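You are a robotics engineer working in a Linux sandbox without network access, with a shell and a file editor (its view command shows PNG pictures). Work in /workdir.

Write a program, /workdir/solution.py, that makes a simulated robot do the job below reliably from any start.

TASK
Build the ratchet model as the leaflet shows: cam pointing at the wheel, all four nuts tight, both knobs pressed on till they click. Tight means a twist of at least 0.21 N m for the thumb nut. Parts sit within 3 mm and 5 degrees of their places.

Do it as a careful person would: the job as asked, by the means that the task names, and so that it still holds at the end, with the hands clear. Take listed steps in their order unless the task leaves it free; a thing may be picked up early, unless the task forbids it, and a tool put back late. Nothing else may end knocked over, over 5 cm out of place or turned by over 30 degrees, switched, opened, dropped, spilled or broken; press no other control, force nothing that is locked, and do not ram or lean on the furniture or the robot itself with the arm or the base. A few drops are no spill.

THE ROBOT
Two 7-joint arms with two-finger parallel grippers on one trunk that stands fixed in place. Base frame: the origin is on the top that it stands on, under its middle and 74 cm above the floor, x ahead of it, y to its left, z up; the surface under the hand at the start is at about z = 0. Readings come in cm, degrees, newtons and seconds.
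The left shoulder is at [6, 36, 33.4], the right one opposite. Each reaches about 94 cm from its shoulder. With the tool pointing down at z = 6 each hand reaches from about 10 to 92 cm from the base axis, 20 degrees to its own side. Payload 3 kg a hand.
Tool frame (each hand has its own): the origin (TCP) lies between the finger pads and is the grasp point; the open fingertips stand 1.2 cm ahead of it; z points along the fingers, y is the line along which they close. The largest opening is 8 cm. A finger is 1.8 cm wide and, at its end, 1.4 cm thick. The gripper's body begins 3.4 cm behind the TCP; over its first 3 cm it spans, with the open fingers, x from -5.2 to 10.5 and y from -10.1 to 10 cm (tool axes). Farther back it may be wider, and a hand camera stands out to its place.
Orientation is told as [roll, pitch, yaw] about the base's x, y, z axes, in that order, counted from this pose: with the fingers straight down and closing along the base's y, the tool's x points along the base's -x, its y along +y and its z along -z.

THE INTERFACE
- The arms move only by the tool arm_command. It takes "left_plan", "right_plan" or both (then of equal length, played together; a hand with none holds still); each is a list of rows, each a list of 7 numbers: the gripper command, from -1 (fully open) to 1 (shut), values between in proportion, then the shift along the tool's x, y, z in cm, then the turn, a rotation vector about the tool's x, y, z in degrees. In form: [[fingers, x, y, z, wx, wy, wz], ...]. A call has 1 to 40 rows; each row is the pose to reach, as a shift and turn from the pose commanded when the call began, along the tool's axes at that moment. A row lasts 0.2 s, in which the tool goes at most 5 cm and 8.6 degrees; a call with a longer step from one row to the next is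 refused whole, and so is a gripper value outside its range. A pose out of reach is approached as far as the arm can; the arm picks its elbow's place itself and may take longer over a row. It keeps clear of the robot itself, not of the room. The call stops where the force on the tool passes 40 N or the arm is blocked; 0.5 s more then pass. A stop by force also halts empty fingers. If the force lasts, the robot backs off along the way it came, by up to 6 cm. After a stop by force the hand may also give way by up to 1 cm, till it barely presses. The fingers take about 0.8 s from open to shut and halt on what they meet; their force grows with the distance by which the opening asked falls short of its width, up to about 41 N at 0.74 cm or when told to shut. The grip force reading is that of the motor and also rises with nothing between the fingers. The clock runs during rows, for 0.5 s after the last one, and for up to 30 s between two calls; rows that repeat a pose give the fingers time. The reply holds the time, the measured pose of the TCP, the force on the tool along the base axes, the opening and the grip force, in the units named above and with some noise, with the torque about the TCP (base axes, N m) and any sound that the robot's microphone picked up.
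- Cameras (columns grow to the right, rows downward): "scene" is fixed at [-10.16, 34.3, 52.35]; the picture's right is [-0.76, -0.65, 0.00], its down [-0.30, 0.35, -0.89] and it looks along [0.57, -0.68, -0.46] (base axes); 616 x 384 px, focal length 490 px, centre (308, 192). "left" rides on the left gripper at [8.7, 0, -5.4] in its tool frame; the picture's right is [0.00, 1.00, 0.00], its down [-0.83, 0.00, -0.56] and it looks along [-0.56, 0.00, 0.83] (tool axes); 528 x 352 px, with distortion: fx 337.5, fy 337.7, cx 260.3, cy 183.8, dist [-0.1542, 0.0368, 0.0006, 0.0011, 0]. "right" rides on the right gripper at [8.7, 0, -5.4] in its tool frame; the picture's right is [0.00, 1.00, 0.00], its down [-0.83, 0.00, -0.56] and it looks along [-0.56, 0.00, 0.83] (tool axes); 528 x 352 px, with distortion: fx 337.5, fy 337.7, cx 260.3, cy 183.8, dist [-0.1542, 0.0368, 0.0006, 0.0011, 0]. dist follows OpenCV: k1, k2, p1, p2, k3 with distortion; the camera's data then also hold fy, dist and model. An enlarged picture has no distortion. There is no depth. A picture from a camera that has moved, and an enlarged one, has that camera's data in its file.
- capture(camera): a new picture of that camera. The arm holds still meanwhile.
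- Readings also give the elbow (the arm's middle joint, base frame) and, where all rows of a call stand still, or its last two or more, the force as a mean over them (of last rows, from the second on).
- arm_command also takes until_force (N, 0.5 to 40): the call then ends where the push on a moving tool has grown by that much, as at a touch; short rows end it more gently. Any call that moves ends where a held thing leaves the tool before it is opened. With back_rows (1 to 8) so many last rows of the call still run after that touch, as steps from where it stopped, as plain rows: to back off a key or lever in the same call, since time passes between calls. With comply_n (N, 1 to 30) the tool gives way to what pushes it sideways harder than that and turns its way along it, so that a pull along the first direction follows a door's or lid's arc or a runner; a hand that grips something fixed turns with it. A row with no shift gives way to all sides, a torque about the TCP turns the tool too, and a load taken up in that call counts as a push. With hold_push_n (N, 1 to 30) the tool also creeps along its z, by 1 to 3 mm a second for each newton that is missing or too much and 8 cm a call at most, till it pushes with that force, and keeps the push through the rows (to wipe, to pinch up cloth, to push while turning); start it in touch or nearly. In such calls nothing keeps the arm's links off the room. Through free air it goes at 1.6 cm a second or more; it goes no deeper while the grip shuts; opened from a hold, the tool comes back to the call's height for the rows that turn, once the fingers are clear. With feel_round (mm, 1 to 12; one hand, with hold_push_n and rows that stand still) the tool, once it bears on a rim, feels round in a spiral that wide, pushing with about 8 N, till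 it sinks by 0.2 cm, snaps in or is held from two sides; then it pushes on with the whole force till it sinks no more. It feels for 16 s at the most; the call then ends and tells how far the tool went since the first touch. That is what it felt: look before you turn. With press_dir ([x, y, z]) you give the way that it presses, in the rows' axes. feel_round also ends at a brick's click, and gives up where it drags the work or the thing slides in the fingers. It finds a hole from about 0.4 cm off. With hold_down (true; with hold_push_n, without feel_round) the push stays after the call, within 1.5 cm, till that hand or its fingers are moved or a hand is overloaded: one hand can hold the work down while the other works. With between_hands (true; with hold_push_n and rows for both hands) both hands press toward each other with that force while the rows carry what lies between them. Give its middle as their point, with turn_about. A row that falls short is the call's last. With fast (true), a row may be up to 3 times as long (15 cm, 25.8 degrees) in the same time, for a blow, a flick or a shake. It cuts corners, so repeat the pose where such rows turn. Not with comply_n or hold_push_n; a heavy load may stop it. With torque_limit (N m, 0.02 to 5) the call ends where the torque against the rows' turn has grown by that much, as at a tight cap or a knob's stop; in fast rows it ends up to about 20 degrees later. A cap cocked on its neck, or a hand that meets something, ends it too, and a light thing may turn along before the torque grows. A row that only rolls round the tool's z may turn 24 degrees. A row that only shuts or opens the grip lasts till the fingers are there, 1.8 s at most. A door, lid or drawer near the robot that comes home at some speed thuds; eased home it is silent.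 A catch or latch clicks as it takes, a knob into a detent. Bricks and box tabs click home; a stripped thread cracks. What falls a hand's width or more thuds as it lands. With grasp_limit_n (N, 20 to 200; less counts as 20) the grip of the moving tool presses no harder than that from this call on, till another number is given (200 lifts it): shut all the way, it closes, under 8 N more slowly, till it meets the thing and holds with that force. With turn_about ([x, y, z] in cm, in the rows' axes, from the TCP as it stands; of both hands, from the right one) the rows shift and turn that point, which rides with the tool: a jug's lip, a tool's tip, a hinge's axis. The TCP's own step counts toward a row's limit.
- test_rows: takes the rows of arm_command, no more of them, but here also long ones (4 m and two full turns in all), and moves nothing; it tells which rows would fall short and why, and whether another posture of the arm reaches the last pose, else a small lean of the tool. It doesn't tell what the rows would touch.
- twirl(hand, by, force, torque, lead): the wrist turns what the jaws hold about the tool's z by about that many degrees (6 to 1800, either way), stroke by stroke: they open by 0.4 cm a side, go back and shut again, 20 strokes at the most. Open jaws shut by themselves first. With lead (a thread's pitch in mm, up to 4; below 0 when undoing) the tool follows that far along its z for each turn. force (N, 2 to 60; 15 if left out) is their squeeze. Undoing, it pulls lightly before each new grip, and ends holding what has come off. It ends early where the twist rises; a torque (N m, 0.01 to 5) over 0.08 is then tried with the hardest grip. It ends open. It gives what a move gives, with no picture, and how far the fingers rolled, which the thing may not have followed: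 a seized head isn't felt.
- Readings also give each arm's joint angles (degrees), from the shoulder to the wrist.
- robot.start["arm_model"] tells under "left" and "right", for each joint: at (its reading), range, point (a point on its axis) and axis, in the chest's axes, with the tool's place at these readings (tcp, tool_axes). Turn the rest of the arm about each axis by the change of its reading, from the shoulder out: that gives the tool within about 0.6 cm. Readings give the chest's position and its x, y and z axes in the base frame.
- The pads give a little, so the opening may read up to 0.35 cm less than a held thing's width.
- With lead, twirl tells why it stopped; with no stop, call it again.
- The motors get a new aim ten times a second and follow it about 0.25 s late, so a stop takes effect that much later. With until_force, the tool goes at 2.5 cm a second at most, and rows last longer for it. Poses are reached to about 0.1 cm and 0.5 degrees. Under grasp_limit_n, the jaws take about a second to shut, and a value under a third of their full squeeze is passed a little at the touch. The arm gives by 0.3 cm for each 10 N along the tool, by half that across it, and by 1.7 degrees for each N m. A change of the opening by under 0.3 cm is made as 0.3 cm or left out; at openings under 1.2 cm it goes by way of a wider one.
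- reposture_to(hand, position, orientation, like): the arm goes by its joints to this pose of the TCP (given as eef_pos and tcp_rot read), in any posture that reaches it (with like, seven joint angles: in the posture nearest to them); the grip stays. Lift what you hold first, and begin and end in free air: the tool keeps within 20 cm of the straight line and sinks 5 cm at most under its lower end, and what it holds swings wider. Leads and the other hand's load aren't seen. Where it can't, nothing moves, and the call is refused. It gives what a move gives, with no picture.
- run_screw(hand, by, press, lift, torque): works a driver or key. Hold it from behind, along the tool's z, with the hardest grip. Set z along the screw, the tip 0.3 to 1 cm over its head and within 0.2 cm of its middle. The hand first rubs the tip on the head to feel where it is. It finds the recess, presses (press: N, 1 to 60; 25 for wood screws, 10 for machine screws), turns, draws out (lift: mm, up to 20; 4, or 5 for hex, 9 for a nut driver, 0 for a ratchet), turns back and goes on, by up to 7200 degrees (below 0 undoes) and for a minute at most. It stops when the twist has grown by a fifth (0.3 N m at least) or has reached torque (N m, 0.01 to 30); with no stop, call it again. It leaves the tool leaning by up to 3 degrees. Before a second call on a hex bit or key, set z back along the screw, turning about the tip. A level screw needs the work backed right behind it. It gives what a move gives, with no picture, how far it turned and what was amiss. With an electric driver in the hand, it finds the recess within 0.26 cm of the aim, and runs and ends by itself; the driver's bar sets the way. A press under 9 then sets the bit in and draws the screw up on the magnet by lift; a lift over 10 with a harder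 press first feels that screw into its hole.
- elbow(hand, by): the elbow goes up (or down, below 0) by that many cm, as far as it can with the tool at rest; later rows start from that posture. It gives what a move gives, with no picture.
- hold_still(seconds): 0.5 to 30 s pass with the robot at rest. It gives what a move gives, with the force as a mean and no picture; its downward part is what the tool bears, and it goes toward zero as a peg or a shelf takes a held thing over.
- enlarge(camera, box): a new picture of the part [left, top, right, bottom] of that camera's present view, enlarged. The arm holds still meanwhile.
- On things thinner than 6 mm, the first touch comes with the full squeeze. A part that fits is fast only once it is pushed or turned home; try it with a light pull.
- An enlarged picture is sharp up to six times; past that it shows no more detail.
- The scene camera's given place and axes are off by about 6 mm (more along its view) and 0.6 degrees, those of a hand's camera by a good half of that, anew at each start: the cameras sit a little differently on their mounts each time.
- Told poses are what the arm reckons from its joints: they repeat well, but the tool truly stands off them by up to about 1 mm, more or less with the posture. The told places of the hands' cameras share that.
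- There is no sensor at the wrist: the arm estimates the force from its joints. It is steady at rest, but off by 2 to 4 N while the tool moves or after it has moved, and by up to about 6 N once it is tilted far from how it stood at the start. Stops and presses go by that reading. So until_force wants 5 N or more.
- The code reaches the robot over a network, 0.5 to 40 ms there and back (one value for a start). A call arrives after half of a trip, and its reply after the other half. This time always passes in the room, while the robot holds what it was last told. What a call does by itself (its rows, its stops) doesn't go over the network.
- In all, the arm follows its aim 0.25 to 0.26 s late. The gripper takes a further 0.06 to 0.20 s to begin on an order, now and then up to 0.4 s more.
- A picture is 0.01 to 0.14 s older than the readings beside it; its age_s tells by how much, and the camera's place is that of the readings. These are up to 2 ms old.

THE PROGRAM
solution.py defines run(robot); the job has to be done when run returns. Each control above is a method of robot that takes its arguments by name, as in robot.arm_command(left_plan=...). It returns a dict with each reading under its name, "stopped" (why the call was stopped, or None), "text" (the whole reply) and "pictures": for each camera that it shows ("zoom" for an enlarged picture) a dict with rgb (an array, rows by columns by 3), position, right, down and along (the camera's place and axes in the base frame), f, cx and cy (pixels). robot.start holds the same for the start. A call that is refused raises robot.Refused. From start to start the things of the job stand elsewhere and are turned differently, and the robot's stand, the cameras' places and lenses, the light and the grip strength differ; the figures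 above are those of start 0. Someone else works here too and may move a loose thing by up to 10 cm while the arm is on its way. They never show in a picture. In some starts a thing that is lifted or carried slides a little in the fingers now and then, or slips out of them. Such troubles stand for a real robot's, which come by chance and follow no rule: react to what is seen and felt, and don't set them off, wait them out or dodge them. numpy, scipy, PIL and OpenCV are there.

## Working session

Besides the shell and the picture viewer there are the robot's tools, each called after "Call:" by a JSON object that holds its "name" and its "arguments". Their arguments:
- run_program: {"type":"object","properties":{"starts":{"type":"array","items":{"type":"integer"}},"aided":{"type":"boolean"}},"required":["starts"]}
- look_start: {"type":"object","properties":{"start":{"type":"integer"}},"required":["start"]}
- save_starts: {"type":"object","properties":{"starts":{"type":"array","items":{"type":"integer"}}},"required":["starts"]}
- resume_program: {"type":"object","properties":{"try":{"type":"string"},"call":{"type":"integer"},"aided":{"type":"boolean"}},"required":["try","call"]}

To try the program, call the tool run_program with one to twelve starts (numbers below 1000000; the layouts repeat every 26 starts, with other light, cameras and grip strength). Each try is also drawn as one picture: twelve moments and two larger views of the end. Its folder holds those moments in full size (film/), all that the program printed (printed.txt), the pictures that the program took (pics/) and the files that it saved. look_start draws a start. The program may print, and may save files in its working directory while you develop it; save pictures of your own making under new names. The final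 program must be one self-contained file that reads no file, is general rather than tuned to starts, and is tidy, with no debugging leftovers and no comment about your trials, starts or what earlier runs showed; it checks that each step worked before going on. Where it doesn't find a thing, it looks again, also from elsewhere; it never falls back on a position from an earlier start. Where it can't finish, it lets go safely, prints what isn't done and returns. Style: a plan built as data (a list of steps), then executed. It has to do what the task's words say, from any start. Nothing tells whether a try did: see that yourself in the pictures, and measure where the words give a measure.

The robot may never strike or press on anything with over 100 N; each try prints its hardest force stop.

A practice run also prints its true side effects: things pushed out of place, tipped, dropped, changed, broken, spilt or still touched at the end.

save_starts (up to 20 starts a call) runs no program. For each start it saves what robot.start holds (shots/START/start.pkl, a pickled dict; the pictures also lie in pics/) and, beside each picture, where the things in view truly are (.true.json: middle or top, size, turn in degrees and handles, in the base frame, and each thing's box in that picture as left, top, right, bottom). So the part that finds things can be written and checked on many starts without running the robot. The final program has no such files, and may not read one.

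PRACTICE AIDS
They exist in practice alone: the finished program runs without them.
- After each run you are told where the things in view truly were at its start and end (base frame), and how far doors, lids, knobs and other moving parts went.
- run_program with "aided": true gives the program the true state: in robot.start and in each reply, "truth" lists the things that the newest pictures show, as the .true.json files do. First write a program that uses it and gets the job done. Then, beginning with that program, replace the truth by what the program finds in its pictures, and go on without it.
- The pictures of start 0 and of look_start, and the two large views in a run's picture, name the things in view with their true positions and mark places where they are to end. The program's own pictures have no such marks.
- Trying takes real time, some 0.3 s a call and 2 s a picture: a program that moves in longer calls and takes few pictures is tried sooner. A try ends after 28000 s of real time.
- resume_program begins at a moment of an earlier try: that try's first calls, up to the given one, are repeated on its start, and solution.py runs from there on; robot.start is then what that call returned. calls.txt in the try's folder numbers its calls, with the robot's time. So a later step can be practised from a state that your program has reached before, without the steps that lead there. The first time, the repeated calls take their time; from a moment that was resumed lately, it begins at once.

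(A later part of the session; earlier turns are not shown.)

```bash
cd /workdir; cat src/6_fitting* src/7_scene*
```

```text
# ---------------------------------------------------------------- measuring a part by its edges

ON_TABLE = (1.0, 1.0, 0.03, 0, 0, 10)    # how far a pose may be off: shifts, then turns


def edge_points(kind, eye):
    """Points on a part's edges as seen from a place, all in its own frame: points, directions, shades."""
    rows = []
    for prism in (prism for prism in kind.prisms if prism.drawn):
        middle = prism.outline.mean(0)
        if prism.radius:
            angles = np.linspace(0, 2 * np.pi, int(16 + 28 * prism.radius), endpoint=False)
            spokes = np.c_[np.cos(angles), np.sin(angles)]
            rim = np.c_[middle + prism.radius * spokes, -spokes[:, 1], spokes[:, 0]]
            towards = eye[:2] - middle
            half = np.arccos(min(prism.radius / length(towards), 1))
            sides = np.arctan2(towards[1], towards[0]) + np.array([half, -half])
            uprights = middle + prism.radius * np.c_[np.cos(sides), np.sin(sides)]
        else:
            uprights = prism.outline
            rim = np.array([(*(a + share * (b - a)), *((b - a) / length(b - a)))
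                            for a, b in zip(prism.outline, np.roll(prism.outline, -1, axis=0))
                            for share in np.linspace(0, 1, min(int(length(b - a) / 0.15) + 3, 70))[1:-1]])
        flat = prism.low == prism.high
        rows += [(x, y, prism.low, dx, dy, 0, *prism.shade, 0.15 if flat else 0.01) for x, y, dx, dy in rim]
        rows += [(x - dy * prism.chamfer, y + dx * prism.chamfer, prism.high, dx, dy, 0, 0, 0, 0, 0.01 if prism.chamfer else -0.01)
                 for x, y, dx, dy in rim if not flat]
        rows += [(x, y, z, 0, 0, 1, 0, 0, 0, 0) for z in np.arange(prism.low + 0.2, prism.high - 0.1, 0.15) for x, y in uprights]
    rows = np.array(rows)
    shown = ~hidden(rows[:, :3] + rows[:, 9:] * (0, 0, 1), eye, kind.prisms, -0.04)
    return rows[shown, :3], rows[shown, 3:6], rows[shown, 6:9]


def hidden(points, eye, prisms, margin):
    """Which points cannot be seen from a place because of the prisms, grown by a margin."""
    result, rays = np.zeros(len(points), bool), eye - points
    for prism in (prism for prism in prisms if prism.high > prism.low and not prism.clear):
        normals, limits = prism.faces
        limits = limits + np.r_[np.full(len(limits) - 2, margin), max(margin, 0), 0]
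        speeds = rays @ normals.T + 1e-12
        crossings = (limits - points @ normals.T) / speeds
        result |= np.where(speeds < 0, crossings, 0).max(1).clip(0) < np.where(speeds > 0, crossings, 1).min(1).clip(None, 1)
    return result


@dataclass
class Edges:
    """Edges found in one view near those of the drawing."""
    view: View
    points: np.ndarray
    pixels: np.ndarray
    normals: np.ndarray
    scales: np.ndarray     # cm per pixel
    strong: np.ndarray
    share: float           # of the drawing's edges that the view can show
    votes: np.ndarray      # for an edge at each half pixel across the drawing's

    def misses(self, frame, camera_frame=None):
        offsets = self.view.project(carry(frame, self.points), camera_frame) - self.pixels
        return (offsets * self.normals).sum(1) * self.scales


def find_edges(view, kind, frame, others, reach):
    eye = view.frame[:3, 3]
    points, directions, shades = edge_points(kind, carry(inverse(frame), eye))
    places = carry(frame, points)
    pixels = view.project(places)
    in_tool = carry(inverse(view.tool), np.vstack([places, eye]))
    shown = view.holds(pixels, 4) & ~hidden(in_tool[:-1], in_tool[-1], hand_prisms(view.opening)[:6], 0.1)
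    for other in others:
        if length(other.frame[:2, 3] - frame[:2, 3]) < 20:
            back = inverse(other.frame)
            shown &= ~hidden(carry(back, places + (0, 0, 0.2)), carry(back, eye), other.kind.prisms, 0.15)
    along = view.project(carry(frame, points + 0.01 * directions)) - pixels
    scales = length(places - eye) / view.focal
    shown &= length(along) * scales > 0.002
    points, pixels, along, scales, shades = (rows[shown] for rows in (points, pixels, along, scales, shades))
    along = along / length(along)[:, None]
    normals = np.c_[along[:, 1], -along[:, 0]]    # they point into a figure that is seen from above
    width = max(reach / scales.mean(), 3) if len(points) else 3
    steps = np.arange(-width - 1.5, width + 1.6, 0.5)
    samples = (pixels[:, None, None] + steps[:, None, None] * normals[:, None, None]
               + np.linspace(-3, 3, 4)[:, None] * along[:, None, None])
    profiles = np.stack([ndimage.map_coordinates(view.smooth[..., k], [samples[..., 1], samples[..., 0]], order=1,
                                                 mode="nearest").mean(-1) for k in range(3)], -1)
    slopes = profiles[:, 6:] - profiles[:, :-6]
    strength = np.where(shades.any(1)[:, None], (slopes * shades[:, None]).sum(-1), length(slopes))
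    strength = strength / (profiles.mean((1, 2))[:, None] + 20)
    steps, rows = steps[3:-3], np.arange(len(points))
    peaks = (strength[:, 1:-1] >= strength[:, :-2]) & (strength[:, 1:-1] > strength[:, 2:])
    best = (peaks * np.sqrt(strength[:, 1:-1].clip(0)) * np.exp(-(steps[1:-1] / width) ** 2)).argmax(1) + 1
    before, top, after = (strength[rows, best + k] for k in (-1, 0, 1))
    offsets = steps[best] + (0.25 * (before - after) / np.minimum(before - 2 * top + after, -1e-9)).clip(-0.5, 0.5)
    votes = ndimage.grey_dilation(peaks * np.sqrt(strength[:, 1:-1].clip(0.03, 0.25) - 0.03), size=(1, 5))
    return Edges(view, points, pixels + offsets[:, None] * normals, normals, scales,
                 peaks[rows, best - 1] & (top > 0.06), shown.mean(), ndimage.gaussian_filter1d(votes, 2, mode="constant"))


def nudged(frame, change, pivot):
    """A pose shifted and turned along the axes of another."""
    return pivot @ screw(change) @ inverse(pivot) @ frame


def best_shift(kind, frame, views, others, reach, tool=None):
    """The pose within a reach at which most of a part's edges are met: on its level, or between a tool's fingers."""
    along = np.linspace(-reach, reach, 25)
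    if tool is None:
        pivot, turns = pose(frame[:3, 3]), np.degrees(along[::2] / kind.reach) if kind.closing else [0]
        trials = np.array([(x, y, 0, 0, 0, yaw) for x in along for y in along for yaw in turns])
    else:
        pivot, turns = tool, np.linspace(-1, 1, 13) * min(15, 60 / kind.extent)
        trials = np.array([(x, 0, z, 0, pitch, 0) for x in along for z in along for pitch in turns])
    scores = -1e-3 * length(trials)
    for edges in (find_edges(view, kind, frame, others, 1.5 * reach) for view in views):
        rates = np.array([edges.misses(nudged(frame, 0.01 * unit, pivot)) - edges.misses(frame) for unit in np.eye(6)])
        count = edges.votes.shape[1]
        index = np.rint(count / 2 - 0.5 + 200 * trials @ rates / edges.scales).astype(int).clip(0, count - 1)
        scores += edges.votes[np.arange(len(edges.points)), index].sum(1)
    return nudged(frame, trials[scores.argmax()], pivot)


@dataclass
class Match:
    kind: Kind
    frame: np.ndarray
    support: float    # the share of the visible edges that were found where the drawing has them
    shown: float
    score: float = 0.0


def refine(kind, frame, views, others=(), slack=ON_TABLE, reaches=(0.4, 0.2, 0.1), tool=None, mount_slack=np.zeros(6)):
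    """Fit a part's pose, and if wanted the camera's mounting, to the edges in some views."""
    camera, slack = views[0].camera, np.r_[slack, mount_slack]
    free, first_mount, state = np.flatnonzero(slack), camera.mount.copy(), np.zeros(12)

    def placed(values):
        return nudged(frame, values[:6], pose(frame[:3, 3]) if tool is None else tool)

    def misses(values):
        lens = LENS @ screw(first_mount + values[6:])
        return np.concatenate([edges.misses(placed(values), edges.view.tool @ lens) for edges in found])

    for reach in reaches:
        found = [find_edges(view, kind, placed(state), others, reach) for view in views]
        strong, scales = (np.concatenate([getattr(edges, name) for edges in found]) for name in ("strong", "scales"))
        if strong.sum() < 12:
            return Match(kind, frame, 0.0, 0.0)
        noise = np.hypot(0.015, 0.5 * scales)
        for softness in (reach, reach / 2, reach / 4, reach / 4):
            errors = misses(state)
            jacobian = np.stack([misses(state + 1e-3 * np.eye(12)[k]) - errors for k in free], 1) / 1e-3
            weights = strong / (1 + (errors / np.hypot(softness, noise)) ** 2) ** 2 / noise ** 2
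            weights = weights * min(1, 60 * len(views) / strong.sum())
            normal = jacobian.T @ (jacobian * weights[:, None]) + np.diag(slack[free] ** -2.0)
            state[free] -= np.linalg.solve(normal, jacobian.T @ (weights * errors) + state[free] / slack[free] ** 2)
        camera.mount = first_mount + state[6:]
    support = (strong & (np.abs(misses(state)) < np.hypot(0.05, 1.2 * scales))).mean()
    return Match(kind, placed(state), support, max(edges.share for edges in found))


def locate(kind, frame, views, others=(), reach=0.6, slack=ON_TABLE, tool=None):
    """Measure a part that lies within a reach of where it is thought to be."""
    start = best_shift(kind, frame, views, others, reach, tool)
    return refine(kind, start, views, others, slack, (max(reach / 4, 0.15), 0.15, 0.1), tool)


# ---------------------------------------------------------------- finding a part by its colour and outline

def sketch(kind, yaw, slant, cell, half):
    """How a part shows in the evidence at its level, seen along a slant (cm aside per cm of height)."""
    image = np.zeros((2 * half + 1,) * 2, np.float32)
    side, top, hole = {"steel": (0, 1, -0.7), "black": (1, 0.6, 1)}.get(kind.colour, (1, 1, 0))

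    def pixels(points):
        points = carry(upright(0, 0, 0, yaw), points)
        return ((points[:, :2] - (points[:, 2:] - kind.level) * slant) / cell + half)[:, ::-1]
    for prism in kind.prisms:
        if prism.own or (prism.drawn and prism.high > prism.low):
            fill(image, pixels(prism.corners()), side * prism.own)
            fill(image, pixels(prism.corners([prism.high])), top * prism.own)
        elif prism.shade == DARKER:
            fill(image, pixels(prism.corners()), hole)
    return cv2.GaussianBlur(image, (0, 0), 0.8)


def likely_places(kind, views, centre, radius, close=True):
    """Poses near a point at which the views look like the part, best first, each with its likeness."""
    cell = (0.08 if close else 0.2) * (2.5 if kind is BASE else 1)
    eye = views[0].frame[:3, 3]
    slant = (eye[:2] - centre[:2]) / (eye[2] - kind.level) * close
    half = int((kind.reach + 0.6 + 1.2 * length(slant) + (kind is BASE)) / cell)
    steps = int(radius / cell)
    points = grid(centre[:2] - (half + steps) * cell, cell, (2 * (half + steps) + 1,) * 2, kind.level)
    evidence, seen = flatten(views, lambda view: view.evidence(kind.colour), points)
    if not seen.any():
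        return []
    evidence = np.float32(np.where(seen, evidence, np.median(evidence[seen])))
    evidence += 0.04 * np.float32(np.indices(seen.shape).sum(0) % 2)
    yaws = range(0, 180 if kind.sign or kind is COVER else 360, 6 if close or kind is BASE else 20) if kind.closing else [0]
    sketches = [sketch(kind, yaw, slant, cell, half) for yaw in yaws]
    scores = np.array([cv2.matchTemplate(evidence, image, cv2.TM_CCOEFF_NORMED) for image in sketches])
    best, places = scores.max(0) * seen[half:-half, half:-half], []
    for i, j in np.argwhere((best == ndimage.maximum_filter(best, int(2.5 / cell))) & (best > 0.45)):
        which = scores[:, i, j].argmax()
        contrast = best[i, j] * evidence[i:i + 2 * half + 1, j:j + 2 * half + 1].std() / sketches[which].std()
        if contrast > (0.08 if kind.colour == "steel" else 0.4):
            places.append((best[i, j], upright(*points[i + half, j + half, :2], 0, yaws[which])))
    return sorted(places, key=lambda place: -place[0])


def sign_strength(kind, frame, views):
    if not kind.sign:
        return 0.0
    colour, points = kind.sign
    values, seen = flatten(views, lambda view: view.evidence(colour), carry(frame, points)[None])
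    return (values * seen).mean()


def recognise(kind, views, centre, radius, others):
    """The best match for this kind among what the views show near a point, or None."""
    matches = []
    for likeness, frame in likely_places(kind, views, centre, radius)[:2]:
        for yaw in {COVER: (0, 180, 12, 192, -12, 168)}.get(kind, (0, 180) if kind.sign else (0,)):
            start = frame @ upright(0, 0, 0, yaw)
            fits = [refine(kind, start, views, others, reaches=(0.6, 0.3, 0.15, 0.1))]
            if fits[0].support < 0.8:
                fits.append(locate(kind, start, views, others, 2.0 if kind is BASE else 0.8))
            for match in fits:
                match.score = match.support + likeness + 2 * sign_strength(kind, match.frame, views)
            matches += fits
    return max(matches, key=lambda match: match.score, default=None)


# ---------------------------------------------------------------- the survey of the table

MAP = grid(CORNER, CELL, CELLS, 0)
WORK_WIDTH = 90.0    # the stretch of table, from the side wall on, that is searched


def table_masks(views):
    """From one place: where bare table shows on the map, where something warmer does, and what shows at all."""
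    tones, seen = flatten(views, lambda view: view.tones, MAP)
    tones = cv2.GaussianBlur(np.float32(tones), (0, 0), 1.3)
    warm, green = np.moveaxis(tones[..., 1:] - views[0].camera.tint, -1, 0)
    even = seen & (length(np.hypot(*np.gradient(tones, axis=(0, 1))) * (1, 1.5, 1.5)) < 0.04) & (warm < 0.2)
    labels, _ = ndimage.label(cv2.morphologyEx(np.uint8(even), cv2.MORPH_OPEN, np.ones((4, 4))))
    wide_and_grey = (grown(np.uint8(labels == 0), 3.5) == 0) & (np.abs(warm) < 0.05) & (np.abs(green) < 0.04)
    return np.isin(labels, labels[wide_and_grey]), seen & (warm > 0.1), seen


def bulky(mask):
    """The parts of a mask that are wider than any loose part."""
    return cv2.morphologyEx(np.uint8(mask), cv2.MORPH_OPEN, np.ones((int(10 / CELL) + 1,) * 2))


def side_wall(bare, warm):
    """The straight line at which the table gives way to the wall on the robot's right."""
    along, best = np.arange(0, 70, 1.0), (0, None)
    for yaw in np.arange(-8, 8.1, 0.5):
        normal, run = turn("z", yaw)[:2, 1], turn("z", yaw)[:2, 0]
        offsets = np.arange(-96, -44, CELL)
        line = offsets[:, None, None] * normal + along[:, None] * run

        def band(mask, distances):
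            return np.mean([at_cells(mask, line + distance * normal) for distance in distances], 0)
        scores = (band(bare, (1.5, 2.5, 3.5)) * band(warm, (-0.25, -1, -3)) * (1 - band(warm, (0.25, 0.75)))).sum(1)
        best = max(best, (scores.max(), (normal, offsets[scores.argmax()] + 0.3)), key=lambda pair: pair[0])
    return best[1] if best[0] > 12 else None


class Scene:
    """What is known about the table, and the looking that keeps it up to date."""

    def __init__(self, room):
        self.room, self.stations, self.sightings = room, [], []

    def things(self, kind):
        return [thing for thing in self.room.things if thing.kind is kind]

    def others(self, thing):
        return [other for other in self.room.things if other is not thing]

    def look_from(self, camera, eye, target):
        camera.aim(eye, target)
        views = camera.quarters()
        if camera.tint is None:
            tones, seen = flatten(views, lambda view: view.tones, grid((14, -46), 0.5, (70, 90), 0))
            colours = tones[seen][:, 1:]
            camera.tint = np.median(colours, 0)
            for reach in (0.1, 0.05, 0.03):
                camera.tint = np.median(colours[length(colours - camera.tint) < reach], 0)
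        return views

    def look_over(self, camera, point, height=40):
        """Pictures of a point and what is round it, from as nearly overhead as the arm allows."""
        towards = np.array([34.0, -20.0]) - point[:2]
        for aside, rise in ((0, 0), (6, 2), (13, 4), (22, 8)):
            try:
                eye = point[:2] + aside * towards / max(length(towards), 1)
                return self.look_from(camera, (*eye, height + rise), (*point[:2], 0))
            except Trouble:
                continue
        raise Trouble("no place to look from")

    def chart(self):
        """Draw the walls and the fixed things into the room from all survey pictures."""
        bare, warm, seen = (np.any(masks, 0) for masks in zip(*map(table_masks, self.stations)))
        wall = side_wall(bare, warm & ~bare) or self.room.walls[0]
        normal, offset = wall
        ahead = np.array([normal[1], -normal[0]])
        beside, before = MAP[..., :2] @ normal - offset, MAP[..., :2] @ ahead
        depth = max(np.percentile(before[bare & (beside > 1) & (beside < 20)], 99.5), 68)
        self.room.walls = [wall, (-ahead, -depth)]
        free = bare | self.footprints() | (beside < 2) | (before < 14) | (~seen & (before < 40) & (beside < 70))
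        fixed = ~free & (grown(bulky(~free), 1.5) > 0)
        fixed = cv2.morphologyEx(np.uint8(fixed & (before < depth)), cv2.MORPH_OPEN, np.ones((15, 15)))
        fronts = np.where(fixed, before, np.inf).min(0)
        edge = np.percentile(np.r_[fronts[(fronts > 45) & (fronts < 60)], 60], 25)
        leaflet = np.abs(ndimage.median_filter(fronts, int(8 / CELL)) - edge) < 1.5    # it stands at the back and leans away
        nearer = np.maximum.accumulate(fixed * (fronts <= 45), axis=0)
        inside = ndimage.distance_transform_edt(nearer) * CELL
        heights = np.maximum(nearer * (3 + 5 * inside), leaflet * (before > edge) * (1 + 2.2 * (before - edge)))
        self.room.fixtures = np.float32(np.minimum(heights, TALLEST))
        self.room.update()

    def footprints(self):
        mask = np.zeros(CELLS, np.uint8)
        for thing in self.room.things:
            for prism in thing.kind.prisms:
                mask |= outline_mask(thing, prism)[0]
        return grown(mask, 1.5) > 0

    def explained(self, view, point, without=None):
        """Whether a point lies, in a view, on a thing that is already known."""
        pixel, margin = view.project(point), 0.5 * view.focal / length(point - view.frame[:3, 3])
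        return any(cv2.pointPolygonTest(cv2.convexHull(np.float32(view.project(carry(thing.frame, prism.corners())))),
                                        tuple(map(float, pixel)), True) > -margin
                   for thing in self.others(without) for prism in thing.kind.prisms)

    def identify(self, camera, views, kind, frame, without=None):
        """Enlarge a likely place and tell which part of that colour stands there."""
        middle = carry(frame, kind.middle)
        views = [camera.close(middle, 7 if kind in (BASE, COVER) else kind.reach + 2.5)] + views * (kind in (BASE, COVER))
        matches = [recognise(rival, views, middle, 2 + length(rival.middle[:2]), self.others(without))
                   for rival in KINDS if rival.colour == kind.colour]
        best = max(filter(None, matches), key=lambda match: match.score, default=None)
        if DEBUG: DEBUG('identify', views, kind, frame, matches)
        return best if best and best.support > 0.55 and best.shown > 0.55 else None

    def candidates(self, views, blocked, kind, without=None):
        fixed = 1 - grown(1 - bulky(blocked & ~self.footprints()), 1.5)
        normal, offset = self.room.walls[0]
        for _, frame in likely_places(kind, views, views[0].aimed_at(), views[0].frame[2, 3], close=False):
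            middle = carry(frame, kind.middle)
            in_area = 0 < middle[0] < 72 and 0 < middle[:2] @ normal - offset < WORK_WIDTH
            if in_area and (kind is BASE or not at_cells(fixed, middle)) and not self.explained(views[0], middle, without):
                yield frame

    def scan(self, camera, views):
        """Add the parts that the views show and that are not known yet."""
        bare, _, seen = table_masks(views)
        for kind in (kind for kind in KINDS if not self.sure_of(kind)):
            for frame in itertools.islice(self.candidates(views, seen & ~bare, kind), kind.count + 2):
                if self.sure_of(kind):
                    break
                match = self.identify(camera, views, kind, frame)
                if match and not self.explained(views[0], carry(match.frame, match.kind.middle)):
                    thing = Thing(match.kind, match.frame, match.support)
                    self.sightings.append((thing, views[0], views[0].project(carry(thing.frame, thing.kind.middle))))
                    self.room.things.append(thing)
                    for doubtful in sorted(self.things(match.kind), key=lambda thing: -thing.support)[match.kind.count:]:
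                        self.room.things.remove(doubtful)

    def sure_of(self, kind):
        return sum(thing.support > 0.7 for thing in self.things(kind)) >= kind.count

    def calibrate(self, camera):
        """Measure how the camera sits on its hand, from pictures of the base taken while only the wrist turns."""
        arm, base, views = camera.arm, self.things(BASE)[0], []
        sweep = np.linspace(-145, 145, 6)
        for lean, height in itertools.product((0, 15, 30, 45), (17, 21)):
            tools = [upright(*base.frame[:2, 3], 0, yaw) @ pose(axes=turn("y", lean)) @ pose((0, 0, height), FINGERS_DOWN)
                     for yaw in range(0, 360, 30)]
            joints = np.vstack([arm.chain.postures(tool) for tool in tools])[::5, None].repeat(len(sweep), 1)
            joints[..., 6] = sweep
            gaps = arm.gap(joints).min(1) if len(joints) else np.zeros(0)
            if (gaps > 2).any():
                break
        else:
            raise Trouble("no room to look at the base")
        for posture in joints[np.argmin(arm.awkwardness(joints[:, 0], gaps) + 1000 * (gaps <= 2))]:
            if views:
                arm.spin(posture[6] - arm.joints[6])
            else:
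                arm.travel(posture)
            arm.settle()
            views.append(camera.wide())
        for start in (base.frame, best_shift(BASE, base.frame, views, self.others(base), 2.0)):
            match = refine(BASE, start, views, self.others(base), (1, 1, 0.03, 0.15, 0.15, 5),
                           (1.2, 0.7, 0.4, 0.2, 0.1), mount_slack=np.full(6, 0.4))
            if DEBUG: DEBUG('calibrate', views, BASE, base.frame, [match])
            if match.support > 0.75:
                break
            camera.mount = np.zeros(6)
        else:
            raise Astray(base)
        for thing, view, pixel in self.sightings:
            shift = view.on_level(pixel, thing.kind.level) - carry(thing.frame, thing.kind.middle)
            thing.frame = pose(shift) @ thing.frame
        self.move_base(match.frame)
        camera.calibrated, self.sightings = True, []

    def move_base(self, frame):
        """Note a new pose for the base and for all that is built on it."""
        base = self.things(BASE)[0]
        base.frame = levelled(frame)
        for thing in self.room.things:
            if thing.seat is not None:
                thing.frame = base.frame @ thing.seat

    def find_base(self, views, guesses=()):
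        """Find the base anew, at one of some guessed poses or by its colour."""
        base = self.things(BASE)[0]
        loose = [thing for thing in self.others(base) if thing.seat is None]
        by_colour = [frame @ upright(0, 0, 0, 180 * (frame[0, :2] @ base.frame[0, :2] < 0))
                     for _, frame in likely_places(BASE, views, base.frame[:3, 3], 14)[:2]]
        match = max((locate(BASE, frame, views, loose, 1.5) for frame in (*guesses, *by_colour, base.frame)),
                    key=lambda match: match.support * (match.shown > 0.25))
        if DEBUG: DEBUG('findbase', views, BASE, base.frame, [match])
        if match.support < 0.65:
            raise Astray(base)
        self.move_base(match.frame)

    def review(self, camera, point, doubted=()):
        """Look again round a point: forget the loose things that are gone from there, and add what is new."""
        views = self.look_over(camera, point)
        for thing in [thing for thing in self.room.things if thing.seat is None and thing.kind is not BASE]:
            if thing in doubted:
                self.room.things.remove(thing)
            elif length(thing.frame[:2, 3] - point[:2]) < 9:
                close = [camera.close(carry(thing.frame, thing.kind.middle), min(thing.kind.reach + 2, 7))]
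                match = locate(thing.kind, thing.frame, close, self.others(thing))
                if match.support > 0.55:
                    thing.frame = match.frame
                elif match.shown > 0.7:
                    self.room.things.remove(thing)
        self.scan(camera, views)
        self.room.update()

    def search(self, camera, first, kinds=KINDS):
        """Look all over the table, from a point outwards, until no part of these kinds is missing."""
        normal, offset = self.room.walls[0]
        points = [np.array([x, (offset + beside - x * normal[0]) / normal[1]])
                  for x in (16, 34, 52) for beside in np.arange(8, WORK_WIDTH, 17)]
        for point in sorted(points, key=lambda point: length(point - first[:2])):
            if not set(self.missing()) & set(kinds):
                break
            with suppress(Trouble):
                self.scan(camera, self.look_over(camera, point))
                self.room.update()

    def missing(self):
        return [kind for kind in KINDS if len(self.things(kind)) < kind.count]
```

```bash
cd /workdir; cat src/8_planner*
```

```text
# ---------------------------------------------------------------- ways to take a thing and to put it down

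CARRY_HEIGHT = 10.5    # of a part's underside above the table: clear of the studs and shafts
LIFTS = (CARRY_HEIGHT, 4.5)    # how far straight up from a grasp; the second where there is no room for the first
LEANS = (0, 12, -12, 24, -22, 36, -30, 45, 52, 58)


@dataclass
class Approach:
    """A pose at which the hand works, and the posture above it from which the arm goes straight down."""
    tool: np.ndarray
    joints: np.ndarray
    hover: np.ndarray
    lift: float
    opening: float
    cost: float


@dataclass
class Way:
    """One hold that serves both to take a thing and to put it down.  A rough one turns the thing as it shuts."""
    arm: Arm
    thing: Thing
    take: Approach
    put: Approach
    rough: bool = False


def grip_for(kind, yaw, lean):
    """The tool's pose in a part's frame: leaning about the closing line, with the fingertips at their height."""
    depth = FINGERTIP * np.cos(np.radians(lean)) + 0.9 * abs(np.sin(np.radians(lean)))
    return upright(0, 0, kind.tips + depth, yaw) @ pose(axes=turn("y", lean) @ FINGERS_DOWN)


def turned_round(kind, frame):
    """The poses that are as good as this one for a part of this kind."""
    return [frame] if kind.closing else [frame @ upright(0, 0, 0, yaw) for yaw in range(0, 360, 15)]


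def stances(arms, leans):
    """Pairs of an arm and a lean: upright before leaning, the first arm before the second."""
    return sorted(itertools.product(arms, leans), key=lambda pair: abs(pair[1]) + 20 * arms.index(pair[0]))


def release_opening(kind):
    return kind.width + 0.45


class Planner:
    """Finds ways for a hand to come down on one thing and on the place where it is to go."""

    def __init__(self, room, thing):
        room.update([thing])
        self.room, self.thing, self.kind = room, thing, thing.kind
        self.others = [other for other in room.things if other is not thing]
        self.near, self.wide = grown(room.fixtures, 0.25), grown(room.fixtures, 1)

    def hand_cost(self, tool, opening, also=()):
        """0 where the hand has room, more where it is cramped, None where it does not fit."""
        points = carry(tool, hand_points(opening))
        wall = self.room.to_walls(points).min()
        if length(tool[:2, 3]) < 25:
            wall = min(wall, 0.5 + ball_gaps(points, np.zeros(len(points)), MAST[:22, :3], MAST[:22, 3]))
        if wall < 0.6 or (points[:, 2] - at_cells(self.near, points)).min() < 0.15:
            return None
        gap = min([1] + [thing.clearance(points) for thing in (*self.others, *also)
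                         if apart(thing.frame, tool) < thing.kind.extent + 14])
        if gap < 0.15:
            return None
        return 10.0 * (wall < 1.6) + 10.0 * ((points[:, 2] - at_cells(self.wide, points)).min() < 0.15) + 20 * (1 - gap)

    def approaches(self, arm, tools, openings, lifts, also=(), extra_cost=lambda tool: 0):
        """Ways to reach any of some tool poses from above, the cheap ones first."""
        fitting = []
        for tool in (tool for tool in tools if all(np.abs((tool - failed) * (2, 2, 2, 0.3)).max() > 0.2 for failed in arm.failed)):
            fits = [(cost + 4 * rank + extra_cost(tool), opening) for rank, opening in enumerate(openings)
                    if (cost := self.hand_cost(tool, opening, also)) is not None]
            fitting += [(*min(fits), tool)] if fits else []
        fitting.sort(key=lambda fit: fit[0])
        for lift, first in itertools.product(lifts, range(0, len(fitting), 24)):
            batch = fitting[first:first + 24]
            postures = [arm.chain.postures(tool) for _, _, tool in batch]
            joints, which = np.vstack(postures), np.repeat(range(len(batch)), list(map(len, postures)))
            hovers, costs = arm.rises(joints, lift)
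            costs = costs + np.array([cost for cost, _, _ in batch])[which] + lifts[0] - lift
            for k in sorted((np.where(which == index, costs, np.inf).argmin() for index in set(which[costs < np.inf])),
                            key=lambda k: costs[k]):
                _, opening, tool = batch[which[k]]
                if all(self.hand_cost(raised(tool, rise), opening) is not None for rise in np.linspace(1.5, lift, 4)):
                    yield Approach(tool, joints[k], hovers[k], lift, opening, costs[k])

    def puts(self, arm, grip, goals, **preference):
        tools = [frame @ grip for goal in goals for frame in turned_round(self.kind, goal)]
        return self.approaches(arm, tools, [release_opening(self.kind)], [CARRY_HEIGHT - goals[0][2, 3]], **preference)

    def ways(self, arms, start, goals, leans=LEANS):
        """Proper holds that take the thing from a pose to any of some goals, best first."""
        kind = self.kind
        for arm, lean in stances(arms, leans):
            found = []
            for grip in (grip_for(kind, yaw, lean) for yaw in kind.closing or (0,)):
                tools, openings = [frame @ grip for frame in turned_round(kind, start)], (kind.width + 1.6, kind.width + 0.8)
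                takes = list(itertools.islice(self.approaches(arm, tools, openings, LIFTS, [Thing(kind, start)]), 3))
                put = next(self.puts(arm, grip, goals), None) if takes else None
                found += [Way(arm, self.thing, take, put) for take in takes if put]
            yield from sorted(found, key=lambda way: way.take.cost + way.put.cost)

    def sweep(self, arm):
        """An upright hold on a round thing from which the hand can turn far, and how far it can."""
        grip, opening, angles = grip_for(self.kind, 0, 0), self.kind.width + 0.8, np.arange(-155.0, 156, 5)
        tools, options = [frame @ grip for frame in turned_round(self.kind, self.thing.frame)], []
        for approach in self.approaches(arm, tools, [opening], [CARRY_HEIGHT - self.thing.frame[2, 3]]):
            turns = angles[angles >= approach.joints[6]] - approach.joints[6]
            joints = approach.joints + turns[:, None] * np.eye(7)[6]
            free = (arm.gap(joints, working=True, other=arm.other.rest) > 0.7) & np.array(
                [self.hand_cost(tool, opening) is not None for tool in arm.chain.tool(joints)], bool)
            stroke = turns[np.logical_and.accumulate(free)].max(initial=0)
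            options += [(approach.cost + 6000 / stroke, approach, stroke)] if stroke > 60 else []
        return min(options, key=lambda option: option[0], default=None)

    def rough_ways(self, arms, spots):
        """Holds at any turn and off the middle, for a thing in a tight corner: the shutting fingers pull it in."""
        kind, yaws = self.kind, range(0, 360, 15)
        for arm, lean in stances(arms, LEANS):
            grip = raised(grip_for(kind, 0, lean), 0.7 - kind.tips if kind in (BLOCK, SPACER) else 0)
            tools = [self.thing.frame @ upright(along, 0, 0, yaw) @ pose((0, aside, 0)) @ grip
                     for along in kind.spine for yaw in yaws for aside in (0, 1.3, -1.3, 2.5, -2.5)]
            tools = [tool for tool in tools if all(self.hand_cost(tool, opening) is not None for opening in (2.0, 4.5))]
            takes = self.approaches(arm, tools, (4.5, 6.2, OPEN), LIFTS, [self.thing],
                                    lambda tool: 3 * length(tool[:2, 3] - carry(self.thing.frame, kind.middle)[:2]))
            for take in itertools.islice(takes, 3):
                puts = (put for spot in spots for put in self.approaches(
                    arm, [upright(*spot, yaw) @ grip for yaw in yaws], [OPEN], [CARRY_HEIGHT]))
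                yield from (Way(arm, self.thing, take, put, rough=True) for put in itertools.islice(puts, 1))

    def free_spots(self, arms, reserved):
        """Places on the table with room for the thing and for a hand, the most open one first."""
        heights = np.maximum(self.room.heights([self.thing]), reserved * np.float32(BASE.height))
        clear, open_above = (ndimage.distance_transform_edt(heights <= limit) * CELL for limit in (0, 4.5))
        clear = clear - self.kind.extent
        robot = np.min([length(MAP[..., :2] - foot) for foot in [(0, 0)] + [arm.chain.foot[:2, 3] for arm in arms]], 0)
        scores = np.minimum.reduce([4 * clear, open_above, self.room.to_walls(MAP), robot - 11]).clip(None, 12)
        scores -= 0.05 * length(MAP[..., :2] - (34, -25)) + 99 * ((clear < 1) | (scores < 3) | (MAP[..., 0] < 14))
        for _ in range(6):
            spot = MAP[np.unravel_index(scores.argmax(), CELLS)]
            if scores.max() > -50:
                yield spot
            scores[length(MAP - spot) < 8] = -99

    def relays(self, arms, goal, leans, reserved=False):
        """Holds that take the thing to a free spot, from which another hold takes it to its goal if it has one."""
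        spots = []
        for spot in self.free_spots(arms, reserved):
            stops = [upright(*spot, yaw) for yaw in range(0, 360, 30 if self.kind.closing else 360)]
            stops = [stop for stop in stops if goal is None or any(self.ways(arms, stop, [goal], leans))]
            if stops:
                spots.append(spot)
                yield from self.ways(arms, self.thing.frame, stops)
        yield from self.rough_ways(arms, spots) if spots else ()


# ---------------------------------------------------------------- drawing the base out to where the hands can work on it

GRIP_ON_POSTS = [(*MAIN_POST, FACE + 1.6)] + [(*stud, FACE + 5.8) for stud in STUDS]
# places on the base, and how far from a shoulder they must be for the work on them
ROOM_FOR_WORKS, ROOM_FOR_SPACERS, ROOM_FOR_NUTS = (PAWL_PINS + BLOCK_PINS + [MAIN_POST], 21.0), (STUDS, 17.5), (STUDS, 22.5)
POST_OPENING = 3.0
GYRATION = 66.0    # cm squared: how the base's friction is spread, and so how readily it turns when it is drawn


@dataclass
class Haul:
    """A straight pull on one of the base's posts."""
    arm: Arm
    post: np.ndarray
    take: Approach
    shift: np.ndarray
    swept: np.ndarray     # the cells of the map that it needs free
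    blockers: list


def crowding(room, arms, frames, need, spare=0.0):
    """For each pose of the base: by how many cm some places on it are too near the robot's body or the fixed things."""
    places, radius = need
    places = np.array([carry(frame, [(*place, 0) for place in places]) for frame in frames])
    shoulders = np.min([length(places[..., :2] - arm.chain.foot[:2, 3]) for arm in arms], 0)
    tall = np.minimum(at_cells(ndimage.distance_transform_edt(room.fixtures < 9) * CELL, places), room.to_walls(places) - 6)
    room_left = np.min([shoulders - radius, length(places) - min(radius - 4, 15.5), tall - 7], 0)
    return (spare - room_left).clip(0).sum(1)


def drawn_along(frame, post, way, distance):
    """The poses that the base takes, cm by cm, when one of its posts is drawn along a direction."""
    frames = [frame]
    for _ in range(distance):
        place = carry(frames[-1], post) * (1, 1, 0)
        lever = place[:2] - frames[-1][:2, 3]
        spin = np.degrees((lever[0] * way[1] - lever[1] * way[0]) / (GYRATION + lever @ lever))
        frames.append(upright(*place + way, spin) @ pose(-place) @ frames[-1])
    return frames


def hauls(room, arms, base, need):
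    """Pulls that bring the base nearer to meeting a need for room, best first."""
    planner, slab, options = Planner(room, base), BASE.prisms[0], []
    rim = np.vstack([np.linspace(a, b, 8) for a, b in zip(slab.corners([0]), np.roll(slab.corners([0]), 1, 0))])
    outlines = [np.vstack([carry(thing.frame, prism.corners([0])) for prism in thing.kind.prisms]) for thing in planner.others]
    points, firsts = np.vstack(outlines), np.cumsum([0] + list(map(len, outlines)))[:-1]
    for post, heading in itertools.product(np.array(GRIP_ON_POSTS), range(0, 360, 15)):
        way = turn("z", heading)[:, 0]
        frames = drawn_along(base.frame, post, way, 14)
        gaps = np.array([length((np.abs(carry(inverse(frame), points)[:, :2]) - slab.outline[0]).clip(0)) for frame in frames])
        gaps = np.minimum.reduceat(gaps, firsts, axis=1)
        blocking = np.logical_or.accumulate(gaps < np.minimum(gaps[0] - 0.3, 2.5 + 0.1 * np.arange(15)[:, None]))
        stuck = np.logical_or.accumulate([at_cells(planner.wide, carry(frame, rim)).any() for frame in frames])
        pushed = max(0, (base.frame[:3, :3] @ post) @ -way)
        options += [(blocking[n] @ [2.5 + 0.6 * thing.kind.extent for thing in planner.others] + (0.3 + 0.05 * pushed) * n, post, heading, frames[:n + 1], blocking[n])
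                    for n in range(2, 15) if not stuck[n]]
    ends = [option[3][-1] for option in options] + [base.frame]
    now, later = (crowding(room, arms, ends, need, spare=1.2) for need in (need, ROOM_FOR_NUTS))
    costs = 8 * now[:-1] + 0.6 * later[:-1].clip(None, 20) + 3 * (later[:-1] > 1) + [option[0] for option in options]
    for index in (index for index in np.argsort(costs)[:200] if now[index] < 0.7 * now[-1]):
        _, post, heading, frames, blocking = options[index]
        shift, blockers = (len(frames) - 1) * turn("z", heading)[:, 0], list(itertools.compress(planner.others, blocking))
        planner.others = [thing for thing in room.things if thing is not base and thing not in blockers]
        tools = [upright(*carry(base.frame, post), heading + side) @ pose(axes=FINGERS_DOWN) for side in (90, 270)]
        tools = [tool for tool in tools if all(
            planner.hand_cost(pose(share * shift) @ tool, POST_OPENING, [Thing(BASE, frame)]) is not None
            for share, frame in zip(np.linspace(0, 1, len(frames)), frames))]
        for arm in arms:
            for take in planner.approaches(arm, tools, [POST_OPENING], [CARRY_HEIGHT + 1 - post[2]], [base]):
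                path, possible = arm.chain.follow(take.joints[None], shift)
                if (possible and arm.gap(path, working=True, other=arm.other.rest).min() > 0.5
                        and arm.rises(path[-1], take.lift)[1] < np.inf):
                    swept = np.max([outline_mask(Thing(BASE, frame), slab)[0] for frame in frames], 0)
                    yield Haul(arm, post, take, shift, grown(swept, 4), blockers)
        planner.others = [thing for thing in room.things if thing is not base]
```

```bash
cd /workdir; sed -n 1,330p src/9_job*
```

```text
# ---------------------------------------------------------------- the work

IN_HAND = (0.15, 0.15, 0.05, 0, 0, 2)
SLID_IN_HAND = (0.3, 0.08, 0.3, 0.5, 4, 1.5)
ON_SEAT = (0.05, 0.05, 0.5, 0, 0, 10)
HAUL_LIFT = 0.8    # the base slides evenly only while the corner that is drawn is eased off the table
THREAD_LEAD = 0.125 / 360    # cm for each degree
OVERTURN = 120    # how far a nut is turned past the end of its thread before it is tried
TEST_ROLL, TIGHT_TWIST = 60, 0.1    # degrees; N m that the arm still reads on average once the fingers have slid
TRIES = 6


@dataclass
class Place:
    """Where a part belongs on the base."""
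    kind: Kind
    seat: np.ndarray    # its pose when it is home
    entry: float        # height of the top of what it goes onto
    rest: float = 0.0   # how high over its seat it stays until it is screwed or pressed home


class Builder:
    """Carries out the steps of the plan."""

    def __init__(self, robot):
        self.room = Room()
        self.scene = Scene(self.room)
        self.arms = [Arm(robot, side, self.room) for side in ("right", "left")]
        self.arms[0].other, self.arms[1].other = self.arms[::-1]
        for arm in self.arms:
            arm.camera = Camera(arm)
        self.arm = self.arms[0]    # the one at work
        self.origin = None         # where its load was taken up

    @property
    def base(self):
        return self.scene.things(BASE)[0]

    def seated(self, place):
        """The part that has been put in a place, if any."""
        return next((thing for thing in self.scene.things(place.kind)
                     if thing.seat is not None and apart(thing.seat, place.seat) < 1), None)

    # ------------------------------------------------------------ looking

    def clear_up(self):
        """Take both hands from wherever they start to their resting places, high over the table."""
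        balls = np.vstack([arm.chain.balls(arm.joints) for arm in self.arms])
        radii = np.tile(BALLS[:, 3], 2) + 2
        near_walls = [(np.array([0.0, 1.0]), -52.0), (np.array([-1.0, 0.0]), -72.0)]
        self.room.walls = [(normal, min(offset, (balls[:, :2] @ normal - radii).min())) for normal, offset in near_walls]
        for arm in self.arms[::-1]:
            if arm.tool[2, 3] < TALLEST + 6:
                arm.move(raised(arm.tool, TALLEST + 6 - arm.tool[2, 3]), until_force=15)
            arm.travel(arm.rest)
        self.room.walls = near_walls

    def survey(self):
        """Find the wall, the fixed things and the parts, and measure the right hand's camera on the base."""
        scene, camera = self.scene, self.arm.camera
        if not scene.stations:
            self.clear_up()
        self.room.things, scene.sightings = [], []
        for eye, target in (((34, -36, 52), (36, -46, 0)), ((38, -32, 56), (38, -54, 0)), ((30, -26, 50), (32, -40, 0))):
            views = scene.look_from(camera, eye, target)
            if wall := side_wall(*table_masks(views)[:2]):
                break
        else:
            raise Trouble("the table's edge was not found")
        self.room.walls[0], scene.stations = wall, [views]
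        scene.scan(camera, views)
        for x, y, target_x, target_y in STATIONS:
            with suppress(Trouble):
                scene.stations.append(scene.look_from(camera, (x, wall[1] + y, 48), (target_x, wall[1] + target_y, 0)))
                scene.scan(camera, scene.stations[-1])
        scene.chart()
        scene.search(camera, self.arm.tool[:3, 3], [BASE])
        if not scene.things(BASE):
            raise Trouble("the base was not found")
        scene.calibrate(camera)
        scene.chart()
        if scene.missing():
            scene.search(camera, self.arm.tool[:3, 3])
            scene.chart()

    def use(self, arm):
        """Make an arm the working one."""
        self.room.update([arm.load])
        arm.other.travel(arm.other.rest, tolerance=4)
        self.arm = arm
        if not arm.camera.calibrated:
            self.scene.look_from(arm.camera, (34, -8, 50), (34, -12, 0))
            self.scene.calibrate(arm.camera)

    def close_up(self, thing, margin):
        return self.arm.camera.close(carry(thing.frame, thing.kind.middle), min(thing.kind.reach + margin, 6))

    def measure_base(self, views):
        base = self.base
        others = [thing for thing in self.scene.others(base)]
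        match = refine(BASE, base.frame, views, others, (0.5, 0.5, 0.08, 0.1, 0.1, 2))
        if DEBUG: DEBUG('base', views, BASE, base.frame, [match])
        if match.support < 0.6:
            raise Astray(base)
        self.scene.move_base(match.frame)

    def measure_seated(self, thing, overhead=False):
        """See how a part sits on the base; returns how far it is from its seat."""
        if overhead:
            self.scene.look_over(self.arm.camera, carry(thing.frame, thing.kind.middle), height=26)
        self.measure_base([self.arm.camera.wide()])
        views = [self.close_up(thing, 1.0)] + [self.arm.camera.wide() for _ in range(thing.kind is COVER)]
        others = self.scene.others(thing)
        match = max(refine(thing.kind, thing.frame, views, others, ON_SEAT),
                    locate(thing.kind, thing.frame, views, others, 0.5, ON_SEAT), key=lambda match: match.support)
        if DEBUG: DEBUG('placed', views, thing.kind, thing.frame, [match])
        error = unscrew(inverse(thing.frame) @ match.frame)
        if match.support > 0.45 and match.shown > 0.1 and length(error[:2]) < 0.3:
            return error
        if overhead:
            raise Astray(thing, "is not in its place")
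        return self.measure_seated(thing, overhead=True)

    def check_hold(self):
        """See how the load sits in the fingers."""
        arm, thing = self.arm, self.arm.load
        views = [self.close_up(thing, 0.8)]
        match = locate(thing.kind, thing.frame, views, reach=0.3, slack=IN_HAND)
        if match.support < 0.7:
            slid = locate(thing.kind, thing.frame, views, reach=1.0, slack=SLID_IN_HAND, tool=arm.tool)
            match = slid if slid.support > match.support + 0.25 else match
        if DEBUG: DEBUG('hold', views, thing.kind, thing.frame, [match])
        if match.support > 0.5:
            arm.grip, thing.frame = inverse(arm.tool) @ match.frame, match.frame

    # ------------------------------------------------------------ taking and putting down

    def come_over(self, arm, approach):
        self.use(arm)
        arm.travel(approach.hover)
        if not arm.load:
            arm.set_fingers(approach.opening)
        arm.settle()

    def first_approach(self, planner, tools, opening, lift, extra_cost=lambda tool: 0):
        for arm in self.arms:
            for approach in planner.approaches(arm, tools, [opening], [lift], extra_cost=extra_cost):
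                return arm, approach
        raise Trouble(f"the {planner.kind.name} is out of reach")

    def descend(self, approach, tool):
        """Go down from over a pose to it, with empty fingers; tells whether the way was free."""
        arm = self.arm
        arm.move(raised(tool, 0.75 * approach.lift))
        for force in (8, 9):
            if not arm.move(tool, until_force=force)["stopped"] or arm.tool[2, 3] < tool[2, 3] + 0.2:
                return True
        arm.failed.append(approach.tool)
        return False

    def take(self, way):
        arm, thing, approach, kind = way.arm, way.thing, way.take, way.thing.kind
        grip, others = inverse(thing.frame) @ approach.tool, self.scene.others(thing)

        def note(match, least):
            if match.support < least:
                raise Astray(thing)
            thing.frame = match.frame if kind.closing else pose(match.frame[:3, 3], thing.frame[:3, :3])

        self.come_over(arm, approach)
        views = [self.close_up(thing, 1.2)] + [arm.camera.wide() for _ in range(kind is COVER)]
        match = locate(kind, thing.frame, views, others)
        if DEBUG: DEBUG('hover', views, kind, thing.frame, [match])
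        note(match, 0.5)
        if not self.descend(approach, thing.frame @ grip):
            raise Astray(thing)
        if not way.rough:
            views.append(self.close_up(thing, 0.6))
            near = locate(kind, thing.frame, views[-1:], others, 0.3)
            if DEBUG: DEBUG('grasp', views, kind, thing.frame, [near])
            start = near.frame if near.support > 0.4 else thing.frame
            note(refine(kind, start, views, others, (0.2, 0.2, 0.1, 0, 0, 2), (0.2, 0.1)), 0.3)
            arm.move(thing.frame @ grip)
        arm.set_fingers(0)
        if DEBUG: print('   width', arm.width, arm.settle()[arm.side + '_finger_force'])
        if arm.width < 0.7 or not (way.rough or -0.8 < arm.width - kind.width < 0.25):
            raise Astray(thing, "is not between the fingers")
        if way.rough:
            thing.frame = pose(arm.tool[:3, 1] * ((arm.tool - thing.frame)[:3, 3] @ arm.tool[:3, 1])) @ thing.frame
        arm.load, arm.grip = thing, inverse(arm.tool) @ thing.frame
        self.origin = Approach(arm.tool, arm.joints, approach.hover, approach.lift, approach.opening, 0)
        if arm.move(raised(arm.tool, approach.lift))["stopped"]:
            raise Trouble(f"the {kind.name} caught on something")

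    def set_down(self, approach):
        """Put the load on the table, and look where it stands."""
        arm, thing = self.arm, self.arm.load
        self.come_over(arm, approach)
        arm.move(raised(approach.tool, 2), until_force=10)
        arm.move(raised(approach.tool, -0.3), step=0.3, until_force=7)
        arm.load, thing.frame = None, upright(*thing.frame[:2, 3], 0, yaw_of(thing.frame))
        arm.set_fingers(min(arm.width + 0.8, max(approach.opening, arm.width + 0.5)))
        arm.move(raised(approach.tool, approach.lift))
        self.room.update()
        return thing

    def relay(self, way):
        self.take(way)
        thing = self.set_down(way.put)
        if way.rough:
            self.scene.review(self.arm.camera, thing.frame[:3, 3], [thing])

    def fetch(self, place):
        """Take up a part for a place, in a hold that will put it there."""
        leans = (0,) if place.kind is NUT else LEANS
        for _ in range(4):
            goal = self.base.frame @ place.seat
            self.scene.search(self.arm.camera, goal[:3, 3], [place.kind])
            loose = sorted((thing for thing in self.scene.things(place.kind) if thing.seat is None),
                           key=lambda thing: apart(thing.frame, goal))
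            if not loose:
                raise Trouble(f"no {place.kind.name} was found")
            planners = [Planner(self.room, thing) for thing in loose]
            if way := first(way for planner in planners for way in planner.ways(self.arms, planner.thing.frame, [goal], leans)):
                return self.take(way)
            if way := first(way for planner in planners for way in planner.relays(self.arms, goal, leans)):
                self.relay(way)
            elif not self.make_room(([place.seat[:2, 3]], 26.0)):
                break
        raise Trouble(f"no way was found to bring the {place.kind.name} to its place")

    # ------------------------------------------------------------ building

    def make_room(self, need):
        """Draw the base away from the robot's body until some places on it can be worked on; tells whether it was moved."""
        for count in range(8):
            if not crowding(self.room, self.arms, [self.base.frame], need)[0]:
                break
            haul = first(hauls(self.room, self.arms, self.base, need))
            if not haul:
                break
            if not haul.blockers:
                self.draw_base(haul)
            for thing in haul.blockers:
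                way = first(Planner(self.room, thing).relays(self.arms, None, LEANS, haul.swept))
                if not way:
                    raise Trouble(f"the {thing.kind.name} cannot be moved out of the base's way")
                self.relay(way)
        return count > 0

    def draw_base(self, haul):
        arm, base = haul.arm, self.base
        grip = inverse(base.frame) @ haul.take.tool
        self.come_over(arm, haul.take)
        self.measure_base([arm.camera.wide()])
        if not self.descend(haul.take, base.frame @ grip):
            raise Astray(base, "is in the hand's way")
        arm.set_fingers(0)
        if not 0.5 < arm.width < 1.4:
            raise Astray(base, "is not between the fingers")
        start, pieces = arm.tool, int(length(haul.shift) / 4) + 1
        arm.shift((0, 0, HAUL_LIFT), step=0.2)
        for _ in range(pieces):
            if arm.shift(haul.shift / pieces, step=0.15)["stopped"] or arm.width < 0.5:
                arm.failed.append(haul.take.tool)
                break
            if DEBUG: print('   drawn', arm.force, arm.width, (arm.tool - start)[:3, 3].round(1))
        else:
            arm.shift((0, 0, -HAUL_LIFT), step=0.2)
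        arm.set_fingers(POST_OPENING)
        place = arm.tool[:3, 3] * (1, 1, 0)
        arm.shift((0, 0, haul.take.lift + start[2, 3] - arm.tool[2, 3]))
        distance = round(length(place[:2] - start[:2, 3]))
        spin = yaw_of(drawn_along(base.frame, haul.post, haul.shift / length(haul.shift), distance)[-1])
        guesses = [upright(*place, spin + error) @ pose(-haul.post * (1, 1, 0)) for error in (0, 10, -10, 20, -20)]
        self.scene.move_base(guesses[0])
        self.room.update()
        self.scene.find_base(self.scene.look_over(arm.camera, base.frame[:3, 3]), guesses)
        if DEBUG: print('   base turned', wrapped(yaw_of(base.frame) - spin).round(), 'more than thought')

    def bring(self, place):
        """Carry the load to just above what it goes onto; returns the seat that it is lined up with, and the approach."""
        arm, thing = self.arm, self.arm.load
        middle = self.base.frame[:2, 3]
        approach = first(Planner(self.room, thing).puts(
            arm, inverse(arm.grip), [self.base.frame @ place.seat], extra_cost=lambda tool: tool[:2, 0] @ (middle - tool[:2, 3])))
        if not approach:
            raise Trouble(f"this hold does not bring the {thing.kind.name} to its place")
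        seat = inverse(self.base.frame) @ approach.tool @ arm.grip
        seat = place.seat if thing.kind.closing else pose(place.seat[:3, 3], turn("z", yaw_of(seat)))

        def go_to(height, **guards):
            return arm.move(raised(self.base.frame @ seat, height - seat[2, 3]) @ inverse(arm.grip), **guards)

        self.come_over(arm, approach)
        self.check_hold()
        views = [arm.camera.wide()]
        self.measure_base(views)
        arm.failed.append(approach.tool)
        go_to(CARRY_HEIGHT - 1.5)
        go_to(place.entry + 0.7, until_force=10)
        self.check_hold()
        self.measure_base(views + [arm.camera.wide()])
        go_to(place.entry + 0.3, step=0.3)
        return seat, approach

    def lower(self, place, seat):
        """Let the load down its post, feeling for the way in if it comes to stand on the rim."""
        arm, thing = self.arm, self.arm.load
        goal = raised(self.base.frame @ seat, place.rest)
        rim = place.entry - goal[2, 3]
        for force in (7, 10, 10, 12):
            arm.move(raised(goal, -0.25) @ inverse(arm.grip), step=0.3, until_force=force)
            height = thing.frame[2, 3] - goal[2, 3]
            if DEBUG: print('   down %.2f' % height, arm.force)
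            if height < 0.15:
                return
            if force == 10 and height > rim - min(0.5, rim / 2):
                arm.play(np.zeros((3, 6)), hold_push_n=8, feel_round=3, press_dir=(-arm.tool[2, :3]).tolist())
                if thing.frame[2, 3] < goal[2, 3] + height - 0.15:
                    goal = pose((*thing.frame[:2, 3], goal[2, 3]), goal[:3, :3])
        if height > rim - min(0.7, rim / 2):
            raise Trouble(f"the {thing.kind.name} does not go onto its post")

    def put(self, place):
        """Fetch a part, put it on its post, and see that it sits well; if it does not, it counts as loose again."""
        thing = self.seated(place)
        if not thing:
```

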